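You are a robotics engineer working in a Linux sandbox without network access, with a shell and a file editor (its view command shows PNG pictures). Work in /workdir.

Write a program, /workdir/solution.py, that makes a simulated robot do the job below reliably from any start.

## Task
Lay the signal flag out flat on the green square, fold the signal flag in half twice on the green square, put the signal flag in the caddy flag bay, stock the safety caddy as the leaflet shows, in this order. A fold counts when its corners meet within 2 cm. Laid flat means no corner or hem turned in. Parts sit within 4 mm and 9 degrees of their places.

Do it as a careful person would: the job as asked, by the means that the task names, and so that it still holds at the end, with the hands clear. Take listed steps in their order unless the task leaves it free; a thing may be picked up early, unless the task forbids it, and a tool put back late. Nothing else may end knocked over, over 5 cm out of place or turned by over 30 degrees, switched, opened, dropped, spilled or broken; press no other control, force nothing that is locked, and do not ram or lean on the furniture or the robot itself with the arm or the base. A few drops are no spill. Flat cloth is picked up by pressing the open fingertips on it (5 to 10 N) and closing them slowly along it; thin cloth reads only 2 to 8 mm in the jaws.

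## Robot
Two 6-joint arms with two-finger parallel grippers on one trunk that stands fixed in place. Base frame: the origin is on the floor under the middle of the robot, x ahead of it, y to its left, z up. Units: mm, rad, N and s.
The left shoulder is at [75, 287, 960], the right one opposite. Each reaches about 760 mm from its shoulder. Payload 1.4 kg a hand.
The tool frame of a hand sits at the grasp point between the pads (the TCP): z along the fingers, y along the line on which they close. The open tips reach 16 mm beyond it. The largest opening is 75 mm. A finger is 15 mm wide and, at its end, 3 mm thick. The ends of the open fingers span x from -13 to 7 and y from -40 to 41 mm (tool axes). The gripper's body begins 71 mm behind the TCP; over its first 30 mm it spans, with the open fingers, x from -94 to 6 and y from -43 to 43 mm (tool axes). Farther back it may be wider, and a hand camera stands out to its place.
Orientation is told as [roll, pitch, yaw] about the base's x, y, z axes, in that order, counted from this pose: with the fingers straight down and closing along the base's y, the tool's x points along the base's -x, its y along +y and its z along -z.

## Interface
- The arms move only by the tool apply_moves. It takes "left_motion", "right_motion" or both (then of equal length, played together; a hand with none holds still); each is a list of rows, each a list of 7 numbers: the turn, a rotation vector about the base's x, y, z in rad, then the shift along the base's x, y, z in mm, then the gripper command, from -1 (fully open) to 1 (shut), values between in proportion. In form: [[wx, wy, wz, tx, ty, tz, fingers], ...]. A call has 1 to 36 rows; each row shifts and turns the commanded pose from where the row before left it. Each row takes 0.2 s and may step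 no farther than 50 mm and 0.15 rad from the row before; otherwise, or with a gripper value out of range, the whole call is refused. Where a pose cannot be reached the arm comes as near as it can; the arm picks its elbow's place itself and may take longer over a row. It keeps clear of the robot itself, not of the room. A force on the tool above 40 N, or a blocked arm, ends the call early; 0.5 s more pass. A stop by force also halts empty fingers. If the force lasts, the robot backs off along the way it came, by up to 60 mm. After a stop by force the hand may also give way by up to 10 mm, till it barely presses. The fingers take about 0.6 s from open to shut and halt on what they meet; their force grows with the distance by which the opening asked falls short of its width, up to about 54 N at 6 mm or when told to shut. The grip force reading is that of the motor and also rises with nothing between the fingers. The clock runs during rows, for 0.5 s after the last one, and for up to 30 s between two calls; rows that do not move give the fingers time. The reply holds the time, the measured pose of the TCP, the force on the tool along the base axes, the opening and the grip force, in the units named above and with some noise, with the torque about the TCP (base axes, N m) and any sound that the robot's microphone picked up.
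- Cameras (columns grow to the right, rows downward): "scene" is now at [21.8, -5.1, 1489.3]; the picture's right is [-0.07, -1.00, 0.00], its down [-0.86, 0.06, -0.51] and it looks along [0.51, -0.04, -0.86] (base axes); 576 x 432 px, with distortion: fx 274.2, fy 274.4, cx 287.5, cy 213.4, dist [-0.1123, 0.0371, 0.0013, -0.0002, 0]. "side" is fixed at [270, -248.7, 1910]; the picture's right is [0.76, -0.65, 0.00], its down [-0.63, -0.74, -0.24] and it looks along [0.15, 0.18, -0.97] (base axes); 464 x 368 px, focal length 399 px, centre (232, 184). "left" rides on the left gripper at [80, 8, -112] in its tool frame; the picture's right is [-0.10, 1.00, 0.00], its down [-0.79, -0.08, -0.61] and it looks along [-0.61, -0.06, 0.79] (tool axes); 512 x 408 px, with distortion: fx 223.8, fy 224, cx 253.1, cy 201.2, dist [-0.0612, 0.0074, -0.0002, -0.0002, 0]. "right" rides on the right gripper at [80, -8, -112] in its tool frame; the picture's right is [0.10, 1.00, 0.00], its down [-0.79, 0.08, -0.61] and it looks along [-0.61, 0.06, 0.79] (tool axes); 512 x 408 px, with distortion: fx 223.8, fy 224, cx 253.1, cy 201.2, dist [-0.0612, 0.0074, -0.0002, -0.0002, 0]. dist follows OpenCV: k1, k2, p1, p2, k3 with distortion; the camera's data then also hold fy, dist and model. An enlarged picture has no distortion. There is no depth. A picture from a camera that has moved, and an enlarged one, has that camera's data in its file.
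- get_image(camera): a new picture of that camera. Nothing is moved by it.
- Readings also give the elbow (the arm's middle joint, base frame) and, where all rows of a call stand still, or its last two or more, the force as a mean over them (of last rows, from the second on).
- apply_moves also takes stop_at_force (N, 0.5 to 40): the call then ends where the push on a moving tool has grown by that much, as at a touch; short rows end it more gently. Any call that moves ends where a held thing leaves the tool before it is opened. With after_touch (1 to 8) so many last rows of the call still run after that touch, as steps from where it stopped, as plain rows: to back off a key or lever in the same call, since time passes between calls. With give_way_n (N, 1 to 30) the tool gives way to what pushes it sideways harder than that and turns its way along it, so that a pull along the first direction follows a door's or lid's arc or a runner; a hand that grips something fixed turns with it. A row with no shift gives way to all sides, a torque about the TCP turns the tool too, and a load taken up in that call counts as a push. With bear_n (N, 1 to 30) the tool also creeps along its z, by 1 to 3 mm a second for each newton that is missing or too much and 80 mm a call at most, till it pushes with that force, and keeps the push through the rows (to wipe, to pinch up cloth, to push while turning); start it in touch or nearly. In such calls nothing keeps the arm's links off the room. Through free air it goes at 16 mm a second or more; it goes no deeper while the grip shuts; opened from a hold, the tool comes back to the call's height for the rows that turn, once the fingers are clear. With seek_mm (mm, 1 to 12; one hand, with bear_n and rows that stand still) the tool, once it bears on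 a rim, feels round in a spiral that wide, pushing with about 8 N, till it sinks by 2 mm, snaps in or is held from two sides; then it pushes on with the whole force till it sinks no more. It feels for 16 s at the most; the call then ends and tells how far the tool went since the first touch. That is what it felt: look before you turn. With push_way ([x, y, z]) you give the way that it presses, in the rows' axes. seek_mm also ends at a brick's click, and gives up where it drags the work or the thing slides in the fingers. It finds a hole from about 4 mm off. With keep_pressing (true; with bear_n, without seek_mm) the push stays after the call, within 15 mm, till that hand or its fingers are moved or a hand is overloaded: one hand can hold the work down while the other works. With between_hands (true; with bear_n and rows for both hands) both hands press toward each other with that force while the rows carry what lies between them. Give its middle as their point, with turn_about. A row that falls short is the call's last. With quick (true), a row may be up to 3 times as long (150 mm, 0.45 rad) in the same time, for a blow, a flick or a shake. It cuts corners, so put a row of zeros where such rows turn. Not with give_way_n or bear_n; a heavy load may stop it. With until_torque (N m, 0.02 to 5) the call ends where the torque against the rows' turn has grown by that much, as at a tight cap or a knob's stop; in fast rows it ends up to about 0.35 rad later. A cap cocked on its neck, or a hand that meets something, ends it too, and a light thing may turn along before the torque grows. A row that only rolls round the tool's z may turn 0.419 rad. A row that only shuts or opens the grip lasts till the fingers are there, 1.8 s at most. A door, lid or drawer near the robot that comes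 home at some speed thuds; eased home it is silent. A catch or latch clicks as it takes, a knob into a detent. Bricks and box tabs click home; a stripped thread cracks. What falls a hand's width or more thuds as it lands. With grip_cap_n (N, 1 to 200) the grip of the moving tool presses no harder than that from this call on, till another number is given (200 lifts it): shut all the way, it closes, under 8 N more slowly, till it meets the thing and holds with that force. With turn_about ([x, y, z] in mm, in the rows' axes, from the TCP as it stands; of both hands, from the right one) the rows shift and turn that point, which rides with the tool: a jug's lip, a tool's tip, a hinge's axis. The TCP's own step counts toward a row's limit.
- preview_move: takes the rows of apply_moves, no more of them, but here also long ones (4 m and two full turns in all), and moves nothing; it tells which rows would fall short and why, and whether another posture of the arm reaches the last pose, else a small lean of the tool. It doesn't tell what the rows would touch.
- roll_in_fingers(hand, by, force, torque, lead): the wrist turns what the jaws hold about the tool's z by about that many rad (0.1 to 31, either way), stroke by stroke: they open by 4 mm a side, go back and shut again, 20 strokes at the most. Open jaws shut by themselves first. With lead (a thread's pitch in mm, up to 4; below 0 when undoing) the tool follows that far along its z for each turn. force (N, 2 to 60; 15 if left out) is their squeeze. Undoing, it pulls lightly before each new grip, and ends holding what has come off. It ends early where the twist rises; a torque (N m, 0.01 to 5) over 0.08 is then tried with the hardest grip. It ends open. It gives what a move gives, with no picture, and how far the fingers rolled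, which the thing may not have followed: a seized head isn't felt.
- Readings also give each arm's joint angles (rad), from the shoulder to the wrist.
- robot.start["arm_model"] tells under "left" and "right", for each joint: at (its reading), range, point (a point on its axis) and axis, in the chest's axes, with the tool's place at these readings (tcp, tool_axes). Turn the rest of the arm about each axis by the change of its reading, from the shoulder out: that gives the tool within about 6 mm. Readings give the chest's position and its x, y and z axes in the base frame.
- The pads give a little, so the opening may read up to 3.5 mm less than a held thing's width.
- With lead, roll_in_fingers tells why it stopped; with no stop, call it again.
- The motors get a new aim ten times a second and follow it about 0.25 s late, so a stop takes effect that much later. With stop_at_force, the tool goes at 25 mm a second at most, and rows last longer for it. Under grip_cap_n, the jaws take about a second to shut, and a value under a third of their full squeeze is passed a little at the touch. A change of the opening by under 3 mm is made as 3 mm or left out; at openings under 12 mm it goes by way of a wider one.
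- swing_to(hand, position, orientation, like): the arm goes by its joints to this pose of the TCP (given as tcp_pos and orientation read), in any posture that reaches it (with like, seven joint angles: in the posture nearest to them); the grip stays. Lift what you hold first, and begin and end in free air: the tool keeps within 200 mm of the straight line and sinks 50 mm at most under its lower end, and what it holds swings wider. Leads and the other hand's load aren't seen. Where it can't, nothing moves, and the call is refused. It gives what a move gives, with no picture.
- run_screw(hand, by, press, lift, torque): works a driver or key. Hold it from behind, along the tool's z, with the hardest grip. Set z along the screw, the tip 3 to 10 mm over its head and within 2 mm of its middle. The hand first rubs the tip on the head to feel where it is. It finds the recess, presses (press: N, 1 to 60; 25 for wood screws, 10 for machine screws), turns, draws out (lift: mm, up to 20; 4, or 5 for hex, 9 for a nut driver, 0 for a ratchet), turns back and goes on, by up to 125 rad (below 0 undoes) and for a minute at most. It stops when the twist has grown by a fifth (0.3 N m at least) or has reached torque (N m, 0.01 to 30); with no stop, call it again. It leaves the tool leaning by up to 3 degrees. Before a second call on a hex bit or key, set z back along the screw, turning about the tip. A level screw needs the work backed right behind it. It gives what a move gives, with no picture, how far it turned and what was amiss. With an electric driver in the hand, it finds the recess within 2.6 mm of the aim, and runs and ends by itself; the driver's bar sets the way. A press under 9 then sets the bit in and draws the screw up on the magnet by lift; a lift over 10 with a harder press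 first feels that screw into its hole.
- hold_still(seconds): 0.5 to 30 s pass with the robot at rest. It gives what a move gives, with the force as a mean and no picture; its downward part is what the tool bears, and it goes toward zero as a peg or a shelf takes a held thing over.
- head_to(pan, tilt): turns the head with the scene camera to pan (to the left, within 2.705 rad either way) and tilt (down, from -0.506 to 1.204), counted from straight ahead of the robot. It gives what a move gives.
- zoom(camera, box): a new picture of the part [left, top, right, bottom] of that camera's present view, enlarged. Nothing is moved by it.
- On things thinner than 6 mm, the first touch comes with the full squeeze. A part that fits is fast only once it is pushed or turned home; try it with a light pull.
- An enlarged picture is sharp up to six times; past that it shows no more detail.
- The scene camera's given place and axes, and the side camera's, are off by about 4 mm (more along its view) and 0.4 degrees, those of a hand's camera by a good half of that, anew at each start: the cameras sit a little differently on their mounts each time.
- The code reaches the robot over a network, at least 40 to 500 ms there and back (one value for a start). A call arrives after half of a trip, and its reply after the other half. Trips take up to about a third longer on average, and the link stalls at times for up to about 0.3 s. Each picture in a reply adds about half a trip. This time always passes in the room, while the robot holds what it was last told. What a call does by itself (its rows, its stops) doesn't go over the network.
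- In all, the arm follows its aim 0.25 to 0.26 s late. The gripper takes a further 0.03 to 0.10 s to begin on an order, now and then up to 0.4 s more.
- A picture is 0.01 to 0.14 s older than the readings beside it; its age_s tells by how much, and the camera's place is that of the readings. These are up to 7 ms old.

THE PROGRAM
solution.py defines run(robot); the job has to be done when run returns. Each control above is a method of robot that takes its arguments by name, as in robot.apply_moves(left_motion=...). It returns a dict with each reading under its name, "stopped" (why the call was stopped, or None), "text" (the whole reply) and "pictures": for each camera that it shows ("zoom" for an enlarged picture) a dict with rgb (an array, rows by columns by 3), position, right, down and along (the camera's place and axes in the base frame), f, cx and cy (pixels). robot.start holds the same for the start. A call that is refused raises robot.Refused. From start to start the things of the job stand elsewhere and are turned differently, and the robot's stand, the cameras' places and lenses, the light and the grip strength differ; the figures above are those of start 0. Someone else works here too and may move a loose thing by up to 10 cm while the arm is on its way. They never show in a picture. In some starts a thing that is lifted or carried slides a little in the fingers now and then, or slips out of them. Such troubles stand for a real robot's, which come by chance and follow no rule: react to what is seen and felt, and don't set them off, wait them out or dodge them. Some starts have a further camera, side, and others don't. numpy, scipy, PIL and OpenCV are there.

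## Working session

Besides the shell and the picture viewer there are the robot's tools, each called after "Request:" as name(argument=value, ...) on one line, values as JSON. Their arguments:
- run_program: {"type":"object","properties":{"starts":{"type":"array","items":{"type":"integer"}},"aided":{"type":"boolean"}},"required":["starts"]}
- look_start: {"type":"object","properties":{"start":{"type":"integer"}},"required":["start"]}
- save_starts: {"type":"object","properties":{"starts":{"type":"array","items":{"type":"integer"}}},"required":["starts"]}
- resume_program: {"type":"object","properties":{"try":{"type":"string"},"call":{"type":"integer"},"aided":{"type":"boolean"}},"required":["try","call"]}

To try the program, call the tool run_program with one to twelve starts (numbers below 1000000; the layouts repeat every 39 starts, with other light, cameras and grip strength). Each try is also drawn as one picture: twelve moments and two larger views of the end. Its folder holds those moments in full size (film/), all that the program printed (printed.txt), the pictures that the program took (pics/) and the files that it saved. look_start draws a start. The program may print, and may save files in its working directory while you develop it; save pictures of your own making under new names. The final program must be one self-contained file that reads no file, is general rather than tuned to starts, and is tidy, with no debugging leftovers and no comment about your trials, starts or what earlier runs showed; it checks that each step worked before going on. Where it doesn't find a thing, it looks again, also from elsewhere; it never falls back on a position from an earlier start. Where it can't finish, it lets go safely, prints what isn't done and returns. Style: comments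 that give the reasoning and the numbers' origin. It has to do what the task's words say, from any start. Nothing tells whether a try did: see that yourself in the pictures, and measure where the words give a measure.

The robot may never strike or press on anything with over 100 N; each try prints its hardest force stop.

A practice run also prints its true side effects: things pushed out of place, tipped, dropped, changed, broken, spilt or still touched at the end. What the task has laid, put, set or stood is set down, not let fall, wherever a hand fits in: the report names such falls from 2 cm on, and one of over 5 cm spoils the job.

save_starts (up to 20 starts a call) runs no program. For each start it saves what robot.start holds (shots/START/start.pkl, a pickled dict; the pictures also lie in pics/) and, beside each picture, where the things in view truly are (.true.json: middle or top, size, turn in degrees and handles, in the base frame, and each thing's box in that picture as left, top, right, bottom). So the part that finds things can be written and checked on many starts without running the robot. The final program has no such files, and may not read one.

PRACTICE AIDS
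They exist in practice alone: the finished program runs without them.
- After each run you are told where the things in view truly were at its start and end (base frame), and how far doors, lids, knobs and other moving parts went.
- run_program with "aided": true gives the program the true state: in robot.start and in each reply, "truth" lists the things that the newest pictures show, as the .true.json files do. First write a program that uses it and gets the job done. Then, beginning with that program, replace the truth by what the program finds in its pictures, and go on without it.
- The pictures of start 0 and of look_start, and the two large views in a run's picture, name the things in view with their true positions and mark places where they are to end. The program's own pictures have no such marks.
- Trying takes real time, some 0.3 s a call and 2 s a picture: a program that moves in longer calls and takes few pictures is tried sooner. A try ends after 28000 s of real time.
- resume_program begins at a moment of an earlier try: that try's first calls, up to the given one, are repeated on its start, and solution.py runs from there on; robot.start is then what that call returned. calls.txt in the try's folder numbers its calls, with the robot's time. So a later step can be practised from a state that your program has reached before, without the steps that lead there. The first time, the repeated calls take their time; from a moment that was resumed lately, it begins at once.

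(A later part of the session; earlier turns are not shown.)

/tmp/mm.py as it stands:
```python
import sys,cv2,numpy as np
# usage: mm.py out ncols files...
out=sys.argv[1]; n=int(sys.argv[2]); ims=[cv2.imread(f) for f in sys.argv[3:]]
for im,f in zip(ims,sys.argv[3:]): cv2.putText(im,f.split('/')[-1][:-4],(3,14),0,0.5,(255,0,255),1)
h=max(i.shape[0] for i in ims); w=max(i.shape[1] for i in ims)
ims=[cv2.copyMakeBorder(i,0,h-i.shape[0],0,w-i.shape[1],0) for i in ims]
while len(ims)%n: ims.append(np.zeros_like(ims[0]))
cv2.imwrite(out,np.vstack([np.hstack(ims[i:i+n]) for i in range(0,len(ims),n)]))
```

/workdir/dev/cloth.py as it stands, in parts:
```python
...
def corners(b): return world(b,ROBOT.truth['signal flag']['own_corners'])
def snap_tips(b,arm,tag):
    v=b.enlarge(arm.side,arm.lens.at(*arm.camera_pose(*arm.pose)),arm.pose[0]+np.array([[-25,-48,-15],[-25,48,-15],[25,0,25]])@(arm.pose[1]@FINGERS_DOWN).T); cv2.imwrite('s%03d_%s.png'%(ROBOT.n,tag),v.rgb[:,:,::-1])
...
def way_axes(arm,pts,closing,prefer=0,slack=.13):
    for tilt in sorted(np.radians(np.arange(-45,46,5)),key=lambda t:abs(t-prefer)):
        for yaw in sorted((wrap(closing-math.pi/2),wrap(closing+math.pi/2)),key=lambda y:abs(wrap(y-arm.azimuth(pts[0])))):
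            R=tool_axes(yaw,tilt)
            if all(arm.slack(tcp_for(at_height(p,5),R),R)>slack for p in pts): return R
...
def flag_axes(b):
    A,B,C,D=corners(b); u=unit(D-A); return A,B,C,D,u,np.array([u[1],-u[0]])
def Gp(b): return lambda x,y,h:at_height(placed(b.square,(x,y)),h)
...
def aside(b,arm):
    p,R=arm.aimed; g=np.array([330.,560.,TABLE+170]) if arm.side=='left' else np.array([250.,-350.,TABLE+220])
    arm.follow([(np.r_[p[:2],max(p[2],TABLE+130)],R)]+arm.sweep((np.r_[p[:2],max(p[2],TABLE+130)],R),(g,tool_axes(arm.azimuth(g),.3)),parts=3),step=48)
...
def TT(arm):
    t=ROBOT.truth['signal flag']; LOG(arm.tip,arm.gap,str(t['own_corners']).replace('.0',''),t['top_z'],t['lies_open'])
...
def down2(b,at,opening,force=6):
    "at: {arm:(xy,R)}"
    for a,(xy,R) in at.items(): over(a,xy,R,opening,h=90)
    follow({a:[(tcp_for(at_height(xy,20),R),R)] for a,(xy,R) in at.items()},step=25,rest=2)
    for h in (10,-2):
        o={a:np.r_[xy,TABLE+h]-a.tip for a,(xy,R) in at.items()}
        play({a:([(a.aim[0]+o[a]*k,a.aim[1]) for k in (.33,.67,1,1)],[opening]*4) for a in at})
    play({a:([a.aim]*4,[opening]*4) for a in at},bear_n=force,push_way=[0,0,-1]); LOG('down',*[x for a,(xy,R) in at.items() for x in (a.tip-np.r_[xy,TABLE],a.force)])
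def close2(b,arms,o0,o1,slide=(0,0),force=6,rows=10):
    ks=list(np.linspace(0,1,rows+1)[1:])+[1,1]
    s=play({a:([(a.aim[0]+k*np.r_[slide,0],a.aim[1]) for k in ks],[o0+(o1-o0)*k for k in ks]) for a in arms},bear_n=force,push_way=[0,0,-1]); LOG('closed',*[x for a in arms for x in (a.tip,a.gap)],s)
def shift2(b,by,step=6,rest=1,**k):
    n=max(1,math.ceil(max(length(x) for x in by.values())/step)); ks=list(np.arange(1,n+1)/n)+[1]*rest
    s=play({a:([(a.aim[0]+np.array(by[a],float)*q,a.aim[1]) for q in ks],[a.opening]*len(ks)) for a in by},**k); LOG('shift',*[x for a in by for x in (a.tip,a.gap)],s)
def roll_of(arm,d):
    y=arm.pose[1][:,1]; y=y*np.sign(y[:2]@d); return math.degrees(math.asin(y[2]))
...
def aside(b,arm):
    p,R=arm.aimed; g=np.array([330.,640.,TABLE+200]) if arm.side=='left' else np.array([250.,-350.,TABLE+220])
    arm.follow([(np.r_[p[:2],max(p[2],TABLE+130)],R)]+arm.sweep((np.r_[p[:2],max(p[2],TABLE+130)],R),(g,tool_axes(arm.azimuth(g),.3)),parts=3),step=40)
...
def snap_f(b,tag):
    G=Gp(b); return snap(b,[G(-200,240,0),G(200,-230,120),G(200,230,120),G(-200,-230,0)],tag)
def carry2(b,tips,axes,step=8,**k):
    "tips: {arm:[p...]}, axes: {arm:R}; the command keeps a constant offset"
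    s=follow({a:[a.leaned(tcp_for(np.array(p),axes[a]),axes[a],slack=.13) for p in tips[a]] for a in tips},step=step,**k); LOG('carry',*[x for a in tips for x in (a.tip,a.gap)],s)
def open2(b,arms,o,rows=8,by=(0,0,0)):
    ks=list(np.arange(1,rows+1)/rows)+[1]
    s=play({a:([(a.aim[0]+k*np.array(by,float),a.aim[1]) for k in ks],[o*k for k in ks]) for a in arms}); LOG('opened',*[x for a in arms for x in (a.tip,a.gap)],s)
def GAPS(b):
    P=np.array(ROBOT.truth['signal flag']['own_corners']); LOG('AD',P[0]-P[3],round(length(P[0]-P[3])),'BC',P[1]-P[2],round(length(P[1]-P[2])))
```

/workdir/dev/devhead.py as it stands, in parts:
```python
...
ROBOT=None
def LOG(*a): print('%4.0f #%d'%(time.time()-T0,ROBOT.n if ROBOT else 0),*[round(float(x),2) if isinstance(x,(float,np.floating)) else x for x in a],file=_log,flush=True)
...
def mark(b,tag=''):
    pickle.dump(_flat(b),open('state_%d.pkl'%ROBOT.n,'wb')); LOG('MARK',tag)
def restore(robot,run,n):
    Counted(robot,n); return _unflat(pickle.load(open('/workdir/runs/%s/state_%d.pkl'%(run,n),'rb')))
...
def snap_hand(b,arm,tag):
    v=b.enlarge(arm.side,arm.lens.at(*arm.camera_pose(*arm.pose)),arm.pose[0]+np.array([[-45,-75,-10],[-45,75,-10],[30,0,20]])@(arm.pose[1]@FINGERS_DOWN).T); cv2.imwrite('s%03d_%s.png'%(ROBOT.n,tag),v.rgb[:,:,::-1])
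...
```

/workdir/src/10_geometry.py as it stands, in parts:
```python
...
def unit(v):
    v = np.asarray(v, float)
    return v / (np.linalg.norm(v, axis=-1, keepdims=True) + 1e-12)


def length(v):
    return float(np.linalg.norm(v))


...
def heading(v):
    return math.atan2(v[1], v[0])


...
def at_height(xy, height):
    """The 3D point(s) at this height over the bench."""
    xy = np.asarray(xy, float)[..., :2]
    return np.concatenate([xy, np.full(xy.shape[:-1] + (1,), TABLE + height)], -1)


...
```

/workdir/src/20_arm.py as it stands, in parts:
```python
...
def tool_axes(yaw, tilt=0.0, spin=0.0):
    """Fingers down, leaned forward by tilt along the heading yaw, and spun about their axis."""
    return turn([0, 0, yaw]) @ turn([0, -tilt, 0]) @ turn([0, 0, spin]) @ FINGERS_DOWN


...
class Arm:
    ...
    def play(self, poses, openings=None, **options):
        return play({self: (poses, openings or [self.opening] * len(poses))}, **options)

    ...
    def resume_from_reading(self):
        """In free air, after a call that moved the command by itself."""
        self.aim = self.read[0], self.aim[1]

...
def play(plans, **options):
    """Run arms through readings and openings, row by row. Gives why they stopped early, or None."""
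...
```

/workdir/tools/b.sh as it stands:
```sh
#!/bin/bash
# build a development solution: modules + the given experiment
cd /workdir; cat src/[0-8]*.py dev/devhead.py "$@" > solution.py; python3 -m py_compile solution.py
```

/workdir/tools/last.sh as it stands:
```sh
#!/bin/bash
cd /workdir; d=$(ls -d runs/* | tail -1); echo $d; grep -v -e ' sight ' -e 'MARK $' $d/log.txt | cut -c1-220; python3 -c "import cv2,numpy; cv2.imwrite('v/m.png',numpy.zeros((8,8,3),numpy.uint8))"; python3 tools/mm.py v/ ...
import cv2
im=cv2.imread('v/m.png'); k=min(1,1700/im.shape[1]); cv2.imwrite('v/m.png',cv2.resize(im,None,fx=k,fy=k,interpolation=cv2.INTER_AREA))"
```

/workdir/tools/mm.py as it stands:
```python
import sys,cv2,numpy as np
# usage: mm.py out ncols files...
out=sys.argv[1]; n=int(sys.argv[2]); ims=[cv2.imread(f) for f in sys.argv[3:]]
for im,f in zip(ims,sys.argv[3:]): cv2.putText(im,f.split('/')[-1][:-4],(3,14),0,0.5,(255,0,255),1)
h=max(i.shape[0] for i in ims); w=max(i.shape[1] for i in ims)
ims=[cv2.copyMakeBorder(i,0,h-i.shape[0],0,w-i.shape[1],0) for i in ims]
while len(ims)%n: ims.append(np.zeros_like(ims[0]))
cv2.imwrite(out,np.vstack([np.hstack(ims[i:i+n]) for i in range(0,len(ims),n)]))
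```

```bash
cd /workdir; tools/last.sh 4
```

```text
runs/077_start0
   1 #261 snap start [[325,398,740],[314,24,740],[605,7,740],[629,385,740]] 753.0 1.0
   1 #261 [[-0.03 -1.    0.01]
 [-0.98  0.03  0.17]
 [-0.17  0.   -0.98]]
  17 #267 down [ 0.16  1.18 -5.25] [-2.52 -0.9   6.46] [-0.01 -0.37 -0.7 ] [-1.01 -0.74  6.53]
  45 #268 closed [468.98 375.49 734.53] 17.3 [456.25  38.5  739.54] 17.4 None
  58 #269 1.8 0.0
  67 #272 shift [470.27 374.92 749.87] 1.8 [456.35  39.19 752.46] 0.0 None
  68 #273 snap up [[356,403,740],[339,25,740],[586,12,740],[603,389,740]] 768.0 0.84
  68 #273 MARK up
  76 #274 carry [468.94 374.07 818.72] 1.8 [456.19  38.37 819.41] 0.0 None
  77 #275 snap c0 [[390,428,751],[337,54,740],[587,37,740],[545,408,740]] 838.0 0.72
  91 #276 carry [489.97 374.3  889.62] 1.8 [473.82  35.57 889.65] 0.0 None
  92 #277 snap c1 [[459,443,801],[342,115,740],[593,84,740],[477,400,773]] 907.0 0.5
 103 #278 carry [435.89 373.51 846.16] 1.8 [427.57  39.26 850.48] 0.0 None
 104 #279 snap c2 [[405,393,740],[341,116,740],[593,87,740],[470,388,740]] 863.0 0.5
 112 #280 carry [395.38 374.3  800.84] 1.8 [382.13  37.99 800.17] 0.0 None
 114 #281 snap c3 [[402,385,740],[342,116,740],[594,89,740],[471,388,740]] 819.0 0.49
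 125 #282 carry [336.09 376.84 750.54] 1.8 [324.52  40.05 750.65] 0.0 None
 127 #283 snap c4 [[400,401,740],[345,108,740],[595,122,741],[459,381,773]] 792.0 0.44
 140 #286 opened [337.11 377.92 749.82] 40.3 [325.98  42.22 750.63] 40.0 None
 147 #287 shift [338.96 378.84 819.22] 40.3 [325.67  42.29 817.58] 40.0 None
 155 #290 snap end [[401,401,740],[345,108,740],[595,121,740],[464,382,764]] 792.0 0.46
 155 #290 AD [-63.  19. -24.] 70 BC [-250.  -13.    0.] 250
 155 #290 MARK e
```

View /workdir/v/m.png

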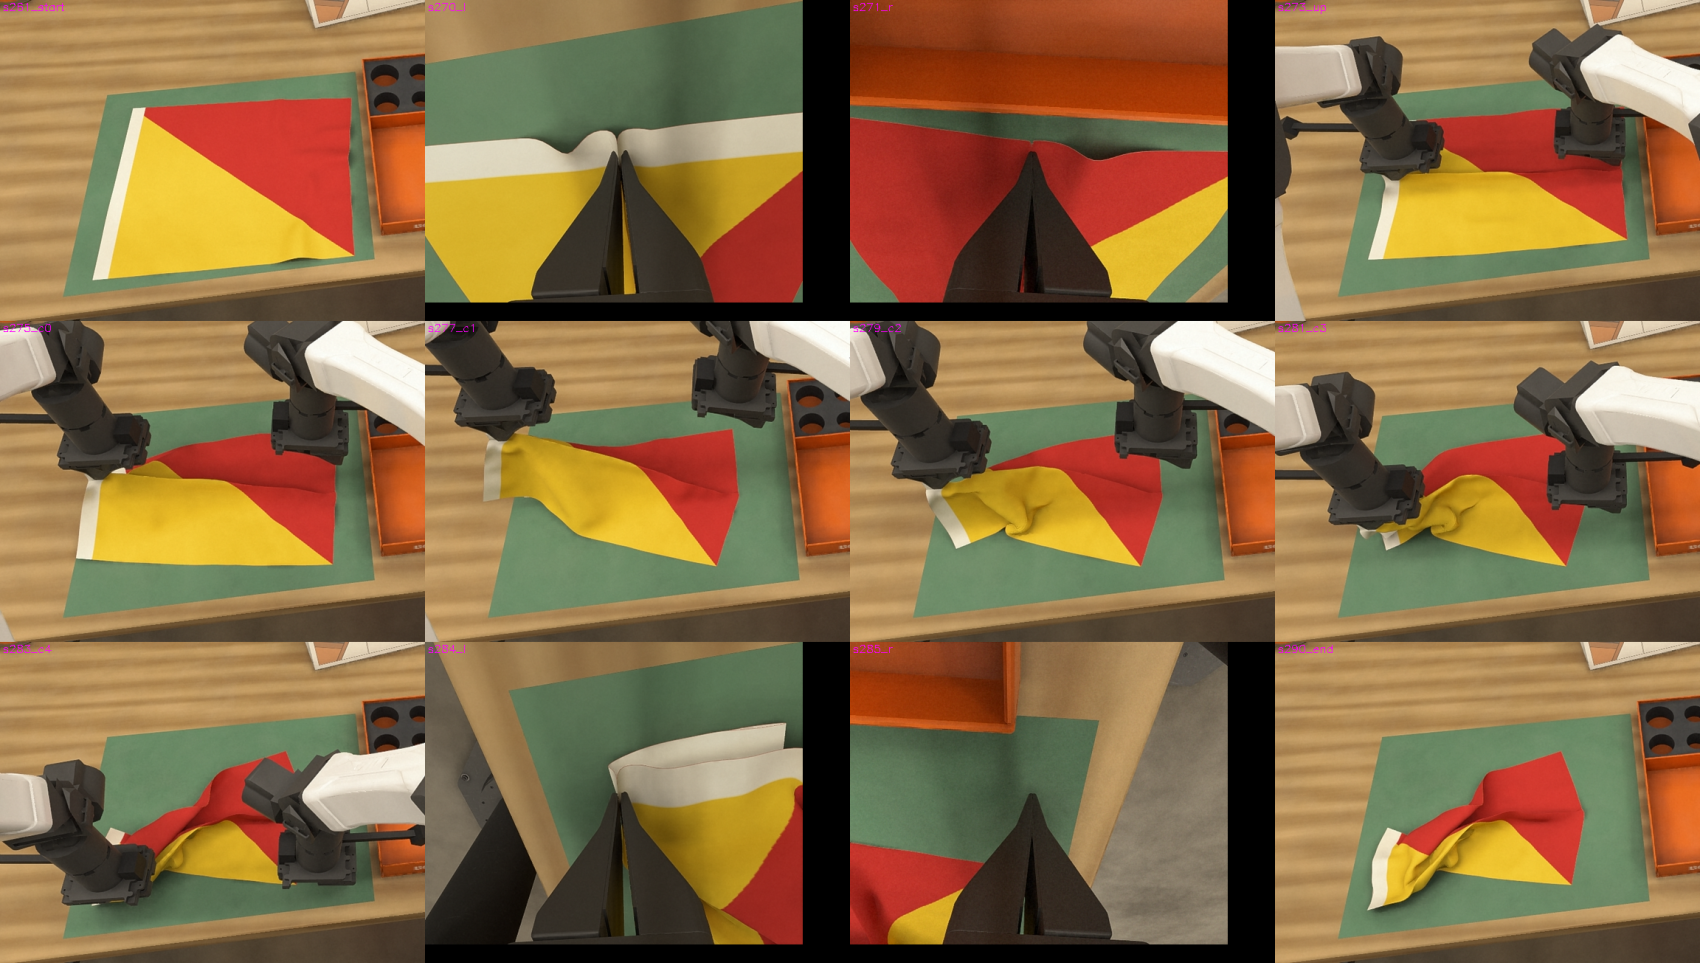

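```bash
cd /workdir; cat > dev/e66.py <<'E'
def run(robot):
    b=restore(robot,'075_start0',260); L,R=b.left,b.right; G=Gp(b); snap_f(b,'start')
    A,B,C,D,u,v=flag_axes(b); o=62
    pl=(A+D)/2+22*v; pr=(B+C)/2-22*v
    ax={L:tool_axes(-math.pi/2+heading(u)),R:way_axes(R,[pr],heading(u))}
    down2(b,{L:(pl,ax[L]),R:(pr,ax[R])},o,8)
    for o1 in (42,19):
        close2(b,(L,R),L.opening,o1,rows=5,force=8); snap_hand(b,L,'l'); snap_hand(b,R,'r'); LOG(roll_of(L,u),roll_of(R,u))
    play({a:([a.aim],[0]) for a in (L,R)}); LOG(L.gap,R.gap)
    snap_hand(b,L,'l'); snap_hand(b,R,'r')
    shift2(b,{a:[0,0,22] for a in (L,R)},step=4)
    for a in (L,R): a.resume_from_reading()
    snap_f(b,'up'); mark(b,'up')
    if min(L.gap,R.gap)<.5: return
    s0={L:pl,R:pr}
    P=lambda a,k,h:at_height(s0[a]+u*k,h)
    for j,pts in enumerate(([(0,80)],[(20,140)],[(0,125),(-30,95)],[(-70,55)],[(-110,20),(-125,8)])):
        carry2(b,{a:[P(a,k,h) for k,h in pts] for a in (L,R)},ax); snap_f(b,'c%d'%j); mark(b)
    snap_hand(b,L,'l'); snap_hand(b,R,'r')
    open2(b,(L,R),40); shift2(b,{a:[0,0,70] for a in (L,R)},step=10)
    aside(b,L); aside(b,R); snap_f(b,'end'); GAPS(b); mark(b,'e')
E
tools/b.sh dev/cloth.py dev/e66.py
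```

```text
(no output)
```

Request:
resume_program(try="075_start0", call=260, aided=true)

```text
start 0: the program ran to its end; ended at 618 s after 35 calls; force stops 0; side effects: none; picture: runs/078_start0/film.png
truly, at the start (base frame, mm): signal flag middle [485.0, 176.0, 743.0], its own corners [[326.0, 320.0, 740.0], [334.0, 25.0, 740.0], [550.0, 239.0, 741.0], [629.0, 351.0, 740.0]], 74% lying open; green square top [485.0, 215.0, 740.0], turned -90.0 degrees; caddy flag bay top [437.0, -135.0, 744.0], turned -90.0 degrees; signal horn middle [485.0, -342.0, 804.0], turned 43.0 degrees; flashlight middle [572.0, -547.0, 797.0], turned 57.0 degrees; spare plug tube middle [487.0, -420.0, 790.0], turned -137.0 degrees; shear pin tube middle [365.0, -455.0, 775.0], turned -53.0 degrees; large bung middle [425.0, -474.0, 782.0], turned 18.0 degrees; medium bung middle [553.0, -440.0, 776.0], turned -125.0 degrees; small bung middle [420.0, -359.0, 770.0], turned -109.0 degrees; patch tub middle [360.0, -324.0, 778.0], turned -177.0 degrees; safety caddy middle [500.0, -135.0, 760.0], turned -90.0 degrees
truly, at the end (base frame, mm): signal flag middle [387.0, 205.0, 744.0], its own corners [[461.0, 386.0, 750.0], [438.0, 18.0, 740.0], [449.0, 15.0, 740.0], [460.0, 389.0, 749.0]], 44% lying open; green square top [485.0, 215.0, 740.0], turned -90.0 degrees; caddy flag bay top [437.0, -135.0, 744.0], turned -90.0 degrees; signal horn middle [485.0, -342.0, 804.0], turned 43.0 degrees; flashlight middle [572.0, -547.0, 797.0], turned 57.0 degrees; spare plug tube middle [487.0, -420.0, 790.0], turned -137.0 degrees; shear pin tube middle [365.0, -455.0, 775.0], turned -53.0 degrees; large bung middle [425.0, -474.0, 782.0], turned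 18.0 degrees; medium bung middle [553.0, -440.0, 776.0], turned -125.0 degrees; small bung middle [420.0, -359.0, 770.0], turned -109.0 degrees; patch tub middle [360.0, -324.0, 778.0], turned -177.0 degrees; safety caddy middle [500.0, -135.0, 760.0], turned -90.0 degrees
```

```bash
cd /workdir; tools/last.sh 4
```

```text
runs/078_start0
   1 #261 snap start [[325,398,740],[314,24,740],[605,7,740],[629,385,740]] 753.0 1.0
  14 #267 down [ 0.03  1.23 -5.73] [-2.26 -1.12  7.9 ] [-0.73 -0.45 -0.77] [1.06 0.36 8.55]
  20 #268 closed [467.93 374.69 734.35] 40.8 [455.15  39.2  739.23] 40.6 None
  23 #270 -0.75 0.06
  31 #271 closed [468.28 375.05 734.31] 17.4 [455.24  40.45 739.13] 17.6 None
  34 #273 -0.53 0.06
  38 #274 1.8 1.9
  48 #277 shift [470.22 373.29 748.  ] 1.8 [457.19  41.34 752.8 ] 1.9 None
  49 #278 snap up [[361,398,740],[354,19,740],[576,11,740],[591,387,740]] 767.0 0.78
  49 #278 MARK up
  60 #279 carry [468.64 371.17 818.93] 1.8 [455.02  40.15 817.47] 1.9 None
  62 #280 snap c0 [[397,396,740],[382,19,740],[542,14,740],[543,391,740]] 836.0 0.54
  71 #281 carry [490.94 371.31 883.1 ] 1.8 [474.77  40.35 880.3 ] 1.9 None
  72 #282 snap c1 [[476,390,767],[479,27,765],[485,21,763],[502,393,779]] 901.0 0.12
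  83 #283 carry [436.5  370.22 836.73] 1.8 [421.61  37.6  834.51] 1.9 None
  85 #284 snap c2 [[441,374,740],[456,20,740],[475,18,740],[478,387,740]] 854.0 0.2
  96 #285 carry [395.37 371.31 796.11] 1.8 [379.6   39.26 793.56] 1.9 None
  97 #286 snap c3 [[437,373,740],[457,19,740],[475,20,740],[485,379,740]] 814.0 0.3
 110 #287 carry [341.93 373.45 750.25] 1.8 [327.15  41.39 747.01] 1.9 None
 112 #288 snap c4 [[461,386,750],[438,18,740],[448,15,740],[460,389,749]] 769.0 0.41
 126 #291 opened [341.53 374.19 750.  ] 39.7 [328.95  43.43 748.53] 39.7 None
 133 #292 shift [344.34 375.36 819.15] 39.7 [328.41  43.26 815.21] 39.7 None
 139 #295 snap end [[461,386,750],[438,18,740],[449,15,740],[460,389,749]] 762.0 0.44
 139 #295 AD [ 1. -3.  1.] 3 BC [-11.   3.   0.] 11
 139 #295 MARK e
```

View /workdir/v/m.png

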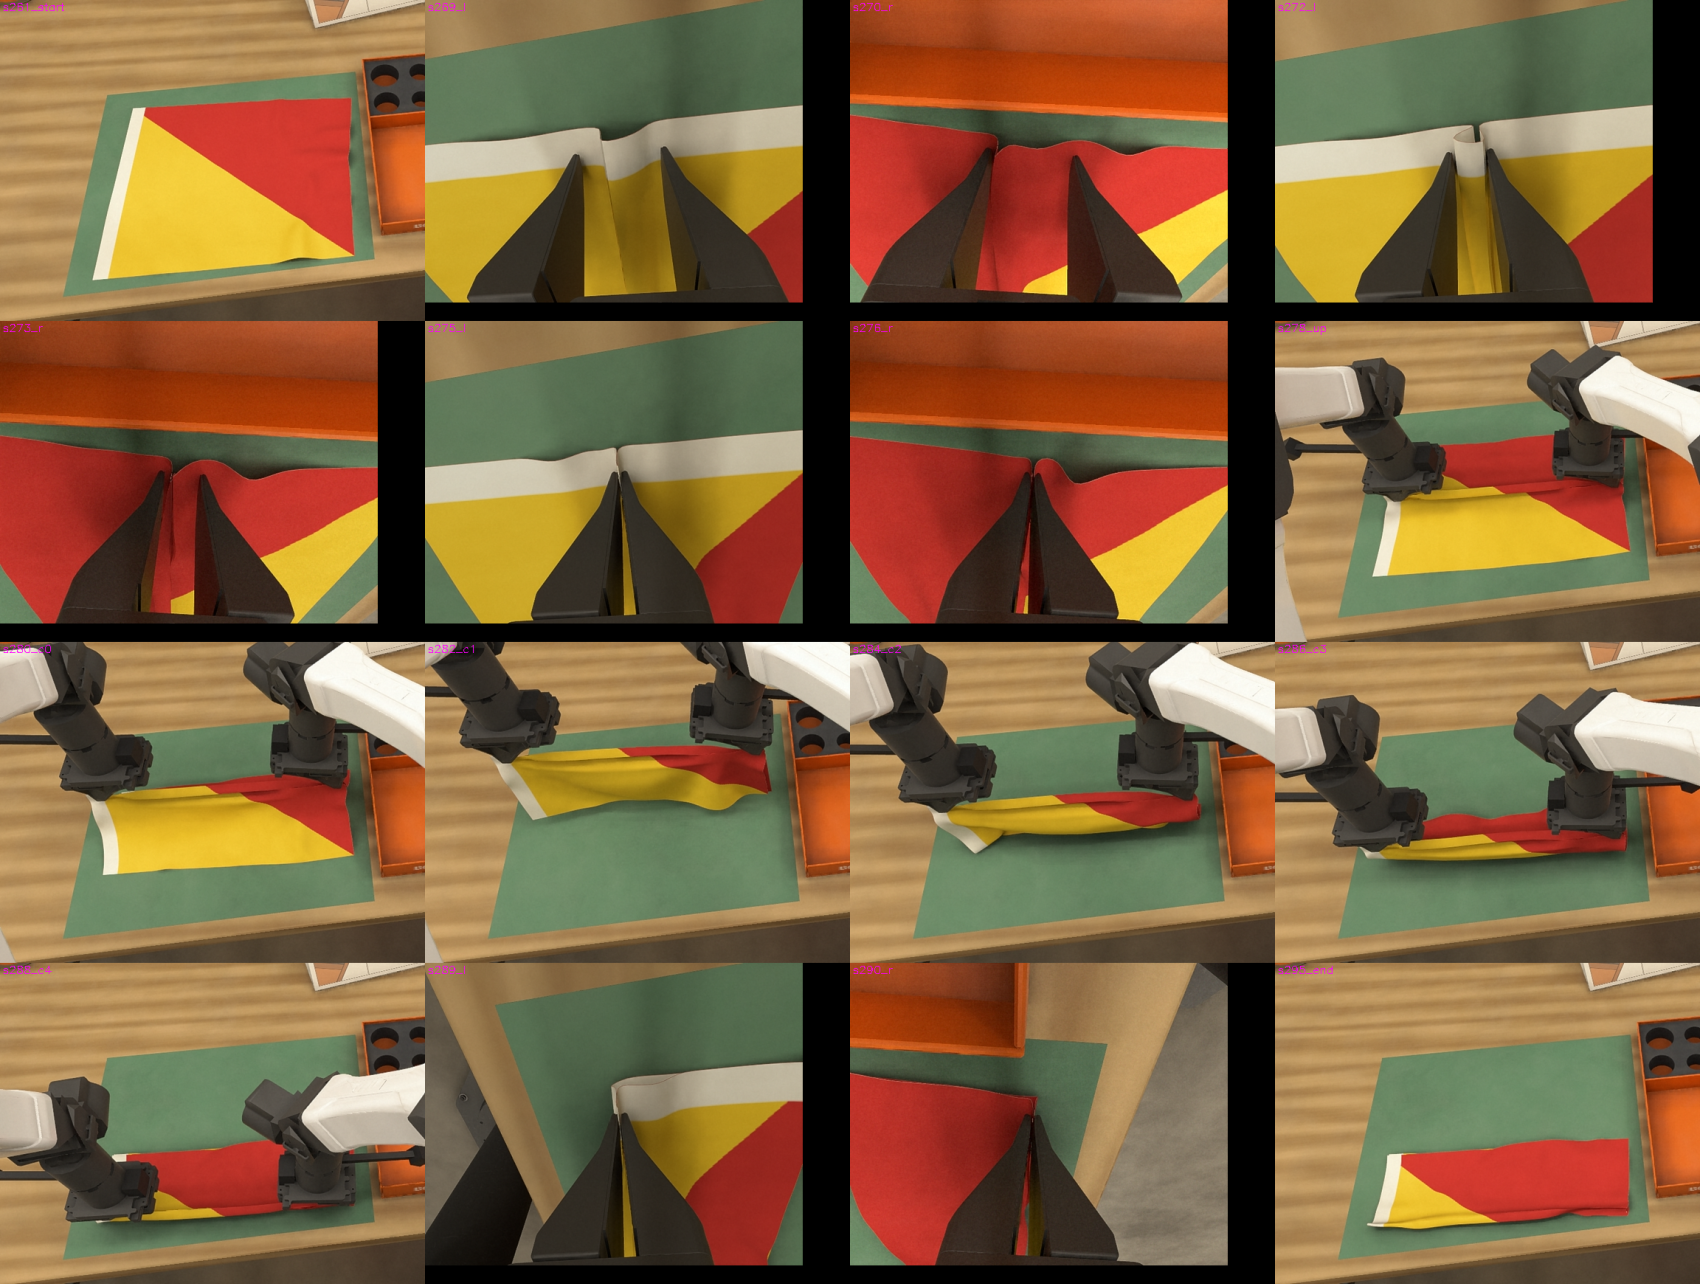

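```bash
cd /workdir; cat >> dev/cloth.py <<'E'
def GAPS4(b):
    P=np.array(ROBOT.truth['signal flag']['own_corners']); LOG('pairs',{n:round(length(P[i]-P[j])) for n,i,j in (('AD',0,3),('BC',1,2),('AB',0,1),('DC',3,2),('AC',0,2),('BD',1,3))})
E
cat > dev/e67.py <<'E'
def run(robot):
    b=restore(robot,'078_start0',295); L,R=b.left,b.right; G=Gp(b); snap_f(b,'start')
    A,B,C,D=corners(b); v=unit(B+C-A-D); u=np.array([-v[1],v[0]]); o=62
    pl=(A+B+C+D)/4-62*u
    ax={L:tool_axes(heading(u))}
    down2(b,{L:(pl,ax[L])},o,8)
    for o1 in (42,19):
        close2(b,(L,),L.opening,o1,rows=5,force=8); snap_hand(b,L,'l'); LOG(roll_of(L,v))
    L.play([L.aim],[0]); LOG(L.gap)
    snap_hand(b,L,'l')
    shift2(b,{L:[0,0,22]},step=4); L.resume_from_reading()
    snap_f(b,'up'); mark(b,'up')
    if L.gap<.5: return
    P=lambda k,h:at_height(pl+v*k,h)
    for j,pts in enumerate(([(0,90)],[(-20,180)],[(0,160),(40,120)],[(90,70)],[(140,25),(160,10)])):
        carry2(b,{L:[P(k,h) for k,h in pts]},ax); snap_f(b,'c%d'%j); mark(b)
    snap_hand(b,L,'l')
    open2(b,(L,),40); shift2(b,{L:[0,0,70]},step=10)
    aside(b,L); snap_f(b,'end'); GAPS4(b); mark(b,'e')
E
tools/b.sh dev/cloth.py dev/e67.py
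```

```text
(no output)
```

Request:
resume_program(try="078_start0", call=295, aided=true)

```text
start 0: the program ran to its end; ended at 666 s after 29 calls; force stops 0; side effects: none; picture: runs/079_start0/film.png
truly, at the start (base frame, mm): signal flag middle [485.0, 176.0, 743.0], its own corners [[326.0, 320.0, 740.0], [334.0, 25.0, 740.0], [550.0, 239.0, 741.0], [629.0, 351.0, 740.0]], 74% lying open; green square top [485.0, 215.0, 740.0], turned -90.0 degrees; caddy flag bay top [437.0, -135.0, 744.0], turned -90.0 degrees; signal horn middle [485.0, -342.0, 804.0], turned 43.0 degrees; flashlight middle [572.0, -547.0, 797.0], turned 57.0 degrees; spare plug tube middle [487.0, -420.0, 790.0], turned -137.0 degrees; shear pin tube middle [365.0, -455.0, 775.0], turned -53.0 degrees; large bung middle [425.0, -474.0, 782.0], turned 18.0 degrees; medium bung middle [553.0, -440.0, 776.0], turned -125.0 degrees; small bung middle [420.0, -359.0, 770.0], turned -109.0 degrees; patch tub middle [360.0, -324.0, 778.0], turned -177.0 degrees; safety caddy middle [500.0, -135.0, 760.0], turned -90.0 degrees
truly, at the end (base frame, mm): signal flag middle [377.0, 126.0, 750.0], its own corners [[363.0, 261.0, 744.0], [344.0, 125.0, 740.0], [447.0, 135.0, 744.0], [420.0, 211.0, 740.0]], 22% lying open; green square top [485.0, 215.0, 740.0], turned -90.0 degrees; caddy flag bay top [437.0, -135.0, 744.0], turned -90.0 degrees; signal horn middle [485.0, -342.0, 804.0], turned 43.0 degrees; flashlight middle [572.0, -547.0, 797.0], turned 57.0 degrees; spare plug tube middle [487.0, -420.0, 790.0], turned -137.0 degrees; shear pin tube middle [365.0, -455.0, 775.0], turned -53.0 degrees; large bung middle [425.0, -474.0, 782.0], turned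 18.0 degrees; medium bung middle [553.0, -440.0, 776.0], turned -125.0 degrees; small bung middle [420.0, -359.0, 770.0], turned -109.0 degrees; patch tub middle [360.0, -324.0, 778.0], turned -177.0 degrees; safety caddy middle [500.0, -135.0, 760.0], turned -90.0 degrees
```

```bash
cd /workdir; tools/last.sh 4
```

```text
runs/079_start0
 131 #296 snap start [[461,386,750],[438,18,740],[449,15,740],[460,389,749]] 762.0 0.44
 146 #301 down [-1.3  -0.44 -3.71] [-0.74  1.07 10.3 ]
 157 #302 closed [381.96 205.25 736.51] 41.0 None
 159 #303 0.12
 170 #304 closed [381.76 204.91 736.41] 17.3 None
 172 #305 0.11
 179 #306 1.8
 192 #308 shift [383.1  205.9  753.24] 1.8 None
 193 #309 snap up [[459,357,749],[442,46,740],[458,48,740],[458,352,749]] 780.0 0.37
 193 #309 MARK up
 205 #310 carry [384.29 205.59 826.72] 1.8 None
 207 #311 snap c0 [[443,351,752],[431,61,740],[461,79,740],[449,322,753]] 848.0 0.31
 221 #312 carry [386.34 225.19 917.81] 1.8 None
 222 #313 snap c1 [[402,276,749],[363,163,740],[461,196,766],[432,239,754]] 938.0 0.12
 236 #314 carry [380.92 168.03 864.26] 1.8 None
 238 #315 snap c2 [[397,279,751],[341,138,742],[444,142,742],[423,239,740]] 883.0 0.14
 249 #316 carry [378.09 119.1  812.75] 1.8 None
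 251 #317 snap c3 [[394,282,753],[341,136,740],[446,143,741],[423,240,755]] 830.0 0.17
 269 #318 carry [377.37  48.92 753.33] 1.8 None
 270 #319 snap c4 [[371,261,747],[344,128,740],[449,141,740],[421,207,748]] 784.0 0.21
 286 #321 opened [377.41  47.09 752.23] 40.2 None
 297 #322 shift [377.74  46.51 818.85] 40.2 None
 321 #324 snap end [[363,261,744],[344,125,740],[447,135,744],[420,211,740]] 779.0 0.22
 321 #324 pairs {'AD': 76, 'BC': 104, 'AB': 137, 'DC': 81, 'AC': 151, 'BD': 115}
 321 #324 MARK e
```

View /workdir/v/m.png

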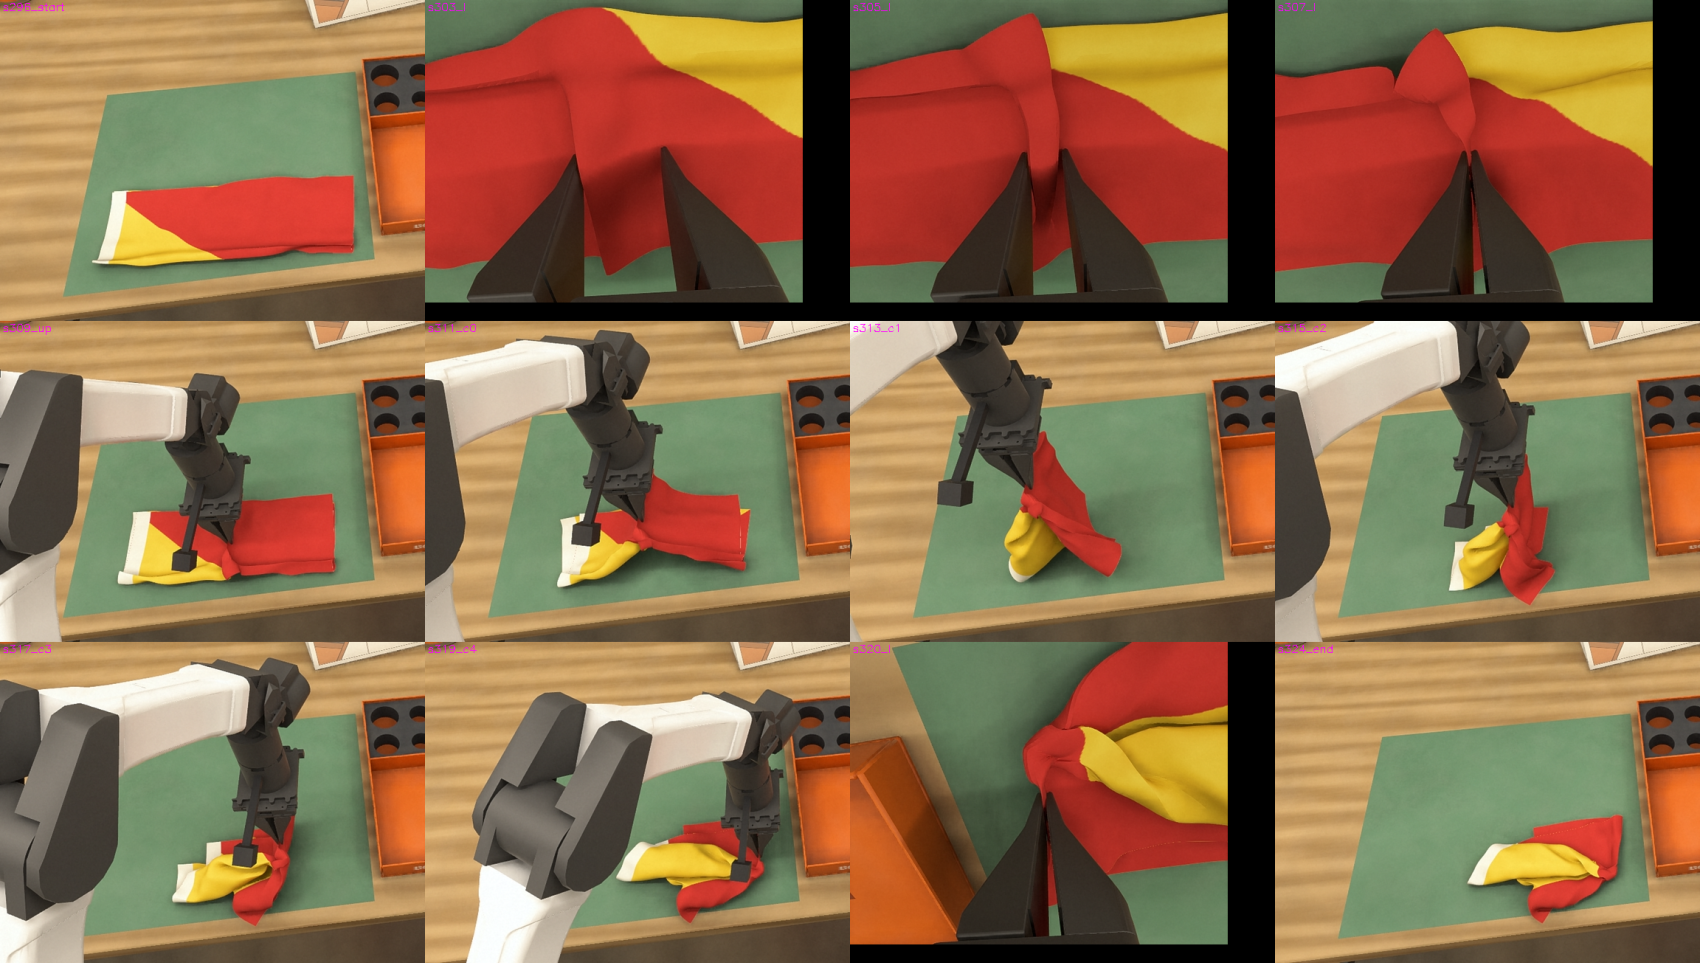

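```bash
cd /workdir; grep -n "^30[1-9]" runs/079_start0/trace.txt | cut -c1-260; cat > dev/e68.py <<'E'
def run(robot):
    b=restore(robot,'078_start0',295); L,R=b.left,b.right; G=Gp(b); snap_f(b,'start')
    A,B,C,D=corners(b); v=unit(B+C-A-D); u=np.array([-v[1],v[0]]); o=75
    pl=(A+B+C+D)/4-22*u
    ax={L:tool_axes(heading(u))}
    down2(b,{L:(pl,ax[L])},o,10)
    for o1 in (55,35,19):
        close2(b,(L,),L.opening,o1,rows=5,force=10); snap_tips(b,L,'l'); TT(L)
    L.play([L.aim],[0]); LOG(L.gap)
    snap_tips(b,L,'l'); TT(L)
    shift2(b,{L:[0,0,22]},step=4); L.resume_from_reading()
    for k in range(3):
        snap_tips(b,L,'u'); TT(L); shift2(b,{L:[0,0,25]},step=5)
    snap_f(b,'up'); mark(b,'up')
E
tools/b.sh dev/cloth.py dev/e68.py
```

```text
5:301 628.4 left 4 {'bear_n': 8, 'push_way': [0, 0, -1]} [386.8, 208.0, 758.5] [0.047, 0.098, -0.056] [1.0, 0.2, 13.3] [-0.17, -0.11, -0.01] 61.6 0.0 None []
6:302 630.8 left 7 {'bear_n': 8, 'push_way': [0, 0, -1]} [386.5, 207.5, 758.7] [0.045, 0.098, -0.058] [-0.9, 0.1, 9.8] [-0.03, -0.07, -0.01] 41.0 1.1 None []
7:304 633.7 left 7 {'bear_n': 8, 'push_way': [0, 0, -1]} [386.3, 207.2, 758.6] [0.045, 0.098, -0.06] [-0.2, 0.5, 8.9] [-0.08, -0.09, 0.02] 17.3 1.4 None []
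8:306 635.4 left 1 {} [386.5, 208.4, 758.8] [0.043, 0.099, -0.054] [0.4, -2.5, 8.8] [-0.02, -0.07, 0.0] 1.8 41.9 None []
9:308 638.1 left 7 {} [387.5, 208.1, 775.1] [0.044, 0.091, -0.056] [0.8, 0.2, -2.0] [0.0, 0.0, -0.03] 1.8 41.8 None []
```

Request:
resume_program(try="078_start0", call=295, aided=true)

```text
start 0: the program ran to its end; ended at 654 s after 22 calls; force stops 0; side effects: signal flag is still touched; picture: runs/080_start0/film.png
truly, at the start (base frame, mm): signal flag middle [485.0, 176.0, 743.0], its own corners [[326.0, 320.0, 740.0], [334.0, 25.0, 740.0], [550.0, 239.0, 741.0], [629.0, 351.0, 740.0]], 74% lying open; green square top [485.0, 215.0, 740.0], turned -90.0 degrees; caddy flag bay top [437.0, -135.0, 744.0], turned -90.0 degrees; signal horn middle [485.0, -342.0, 804.0], turned 43.0 degrees; flashlight middle [572.0, -547.0, 797.0], turned 57.0 degrees; spare plug tube middle [487.0, -420.0, 790.0], turned -137.0 degrees; shear pin tube middle [365.0, -455.0, 775.0], turned -53.0 degrees; large bung middle [425.0, -474.0, 782.0], turned 18.0 degrees; medium bung middle [553.0, -440.0, 776.0], turned -125.0 degrees; small bung middle [420.0, -359.0, 770.0], turned -109.0 degrees; patch tub middle [360.0, -324.0, 778.0], turned -177.0 degrees; safety caddy middle [500.0, -135.0, 760.0], turned -90.0 degrees
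truly, at the end (base frame, mm): signal flag middle [412.0, 201.0, 768.0], its own corners [[483.0, 340.0, 752.0], [485.0, 72.0, 740.0], [518.0, 127.0, 740.0], [505.0, 283.0, 749.0]], 34% lying open; green square top [485.0, 215.0, 740.0], turned -90.0 degrees; caddy flag bay top [437.0, -135.0, 744.0], turned -90.0 degrees; signal horn middle [485.0, -342.0, 804.0], turned 43.0 degrees; flashlight middle [572.0, -547.0, 797.0], turned 57.0 degrees; spare plug tube middle [487.0, -420.0, 790.0], turned -137.0 degrees; shear pin tube middle [365.0, -455.0, 775.0], turned -53.0 degrees; large bung middle [425.0, -474.0, 782.0], turned 18.0 degrees; medium bung middle [553.0, -440.0, 776.0], turned -125.0 degrees; small bung middle [420.0, -359.0, 770.0], turned -109.0 degrees; patch tub middle [360.0, -324.0, 778.0], turned -177.0 degrees; safety caddy middle [500.0, -135.0, 760.0], turned -90.0 degrees
```

```bash
cd /workdir; tools/last.sh 3
```

```text
runs/080_start0
   1 #296 snap start [[461,386,750],[438,18,740],[449,15,740],[460,389,749]] 762.0 0.44
  14 #301 down [-1.29 -0.53 -4.19] [-0.89  1.15 10.69]
  23 #302 closed [421.73 203.77 736.  ] 54.1 None
  25 #303 [421.73 203.77 736.  ] 54.1 [[469, 374, 750], [453, 32, 740], [465, 30, 740], [469, 374, 749]] 763.0 0.42
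  34 #304 closed [421.52 203.89 735.89] 34.4 None
  35 #305 [421.52 203.89 735.89] 34.4 [[474, 361, 750], [469, 49, 740], [482, 47, 740], [475, 361, 750]] 769.0 0.4
  46 #306 closed [421.28 203.88 735.93] 17.8 None
  47 #307 [421.28 203.88 735.93] 17.8 [[475, 352, 751], [476, 60, 740], [489, 60, 740], [478, 350, 752]] 775.0 0.38
  73 #308 1.9
  74 #309 [421.25 204.52 735.99] 1.9 [[481, 341, 751], [481, 70, 740], [496, 71, 740], [485, 337, 752]] 779.0 0.37
  85 #310 shift [423.12 204.65 749.43] 1.9 None
  86 #311 [423.12 204.65 749.43] 1.9 [[483, 341, 750], [483, 69, 740], [497, 69, 740], [487, 338, 751]] 784.0 0.38
  95 #312 shift [422.97 204.13 774.09] 1.9 None
  96 #313 [422.97 204.13 774.09] 1.9 [[485, 340, 748], [484, 70, 740], [504, 79, 740], [492, 328, 750]] 808.0 0.37
 104 #314 shift [423.   203.93 798.86] 1.9 None
 106 #315 [423.   203.93 798.86] 1.9 [[485, 340, 749], [484, 72, 740], [511, 96, 740], [499, 311, 750]] 832.0 0.36
 115 #316 shift [422.56 204.5  824.36] 1.9 None
 116 #317 snap up [[483,340,752],[485,72,740],[518,127,740],[505,283,748]] 857.0 0.34
 116 #317 MARK up
```

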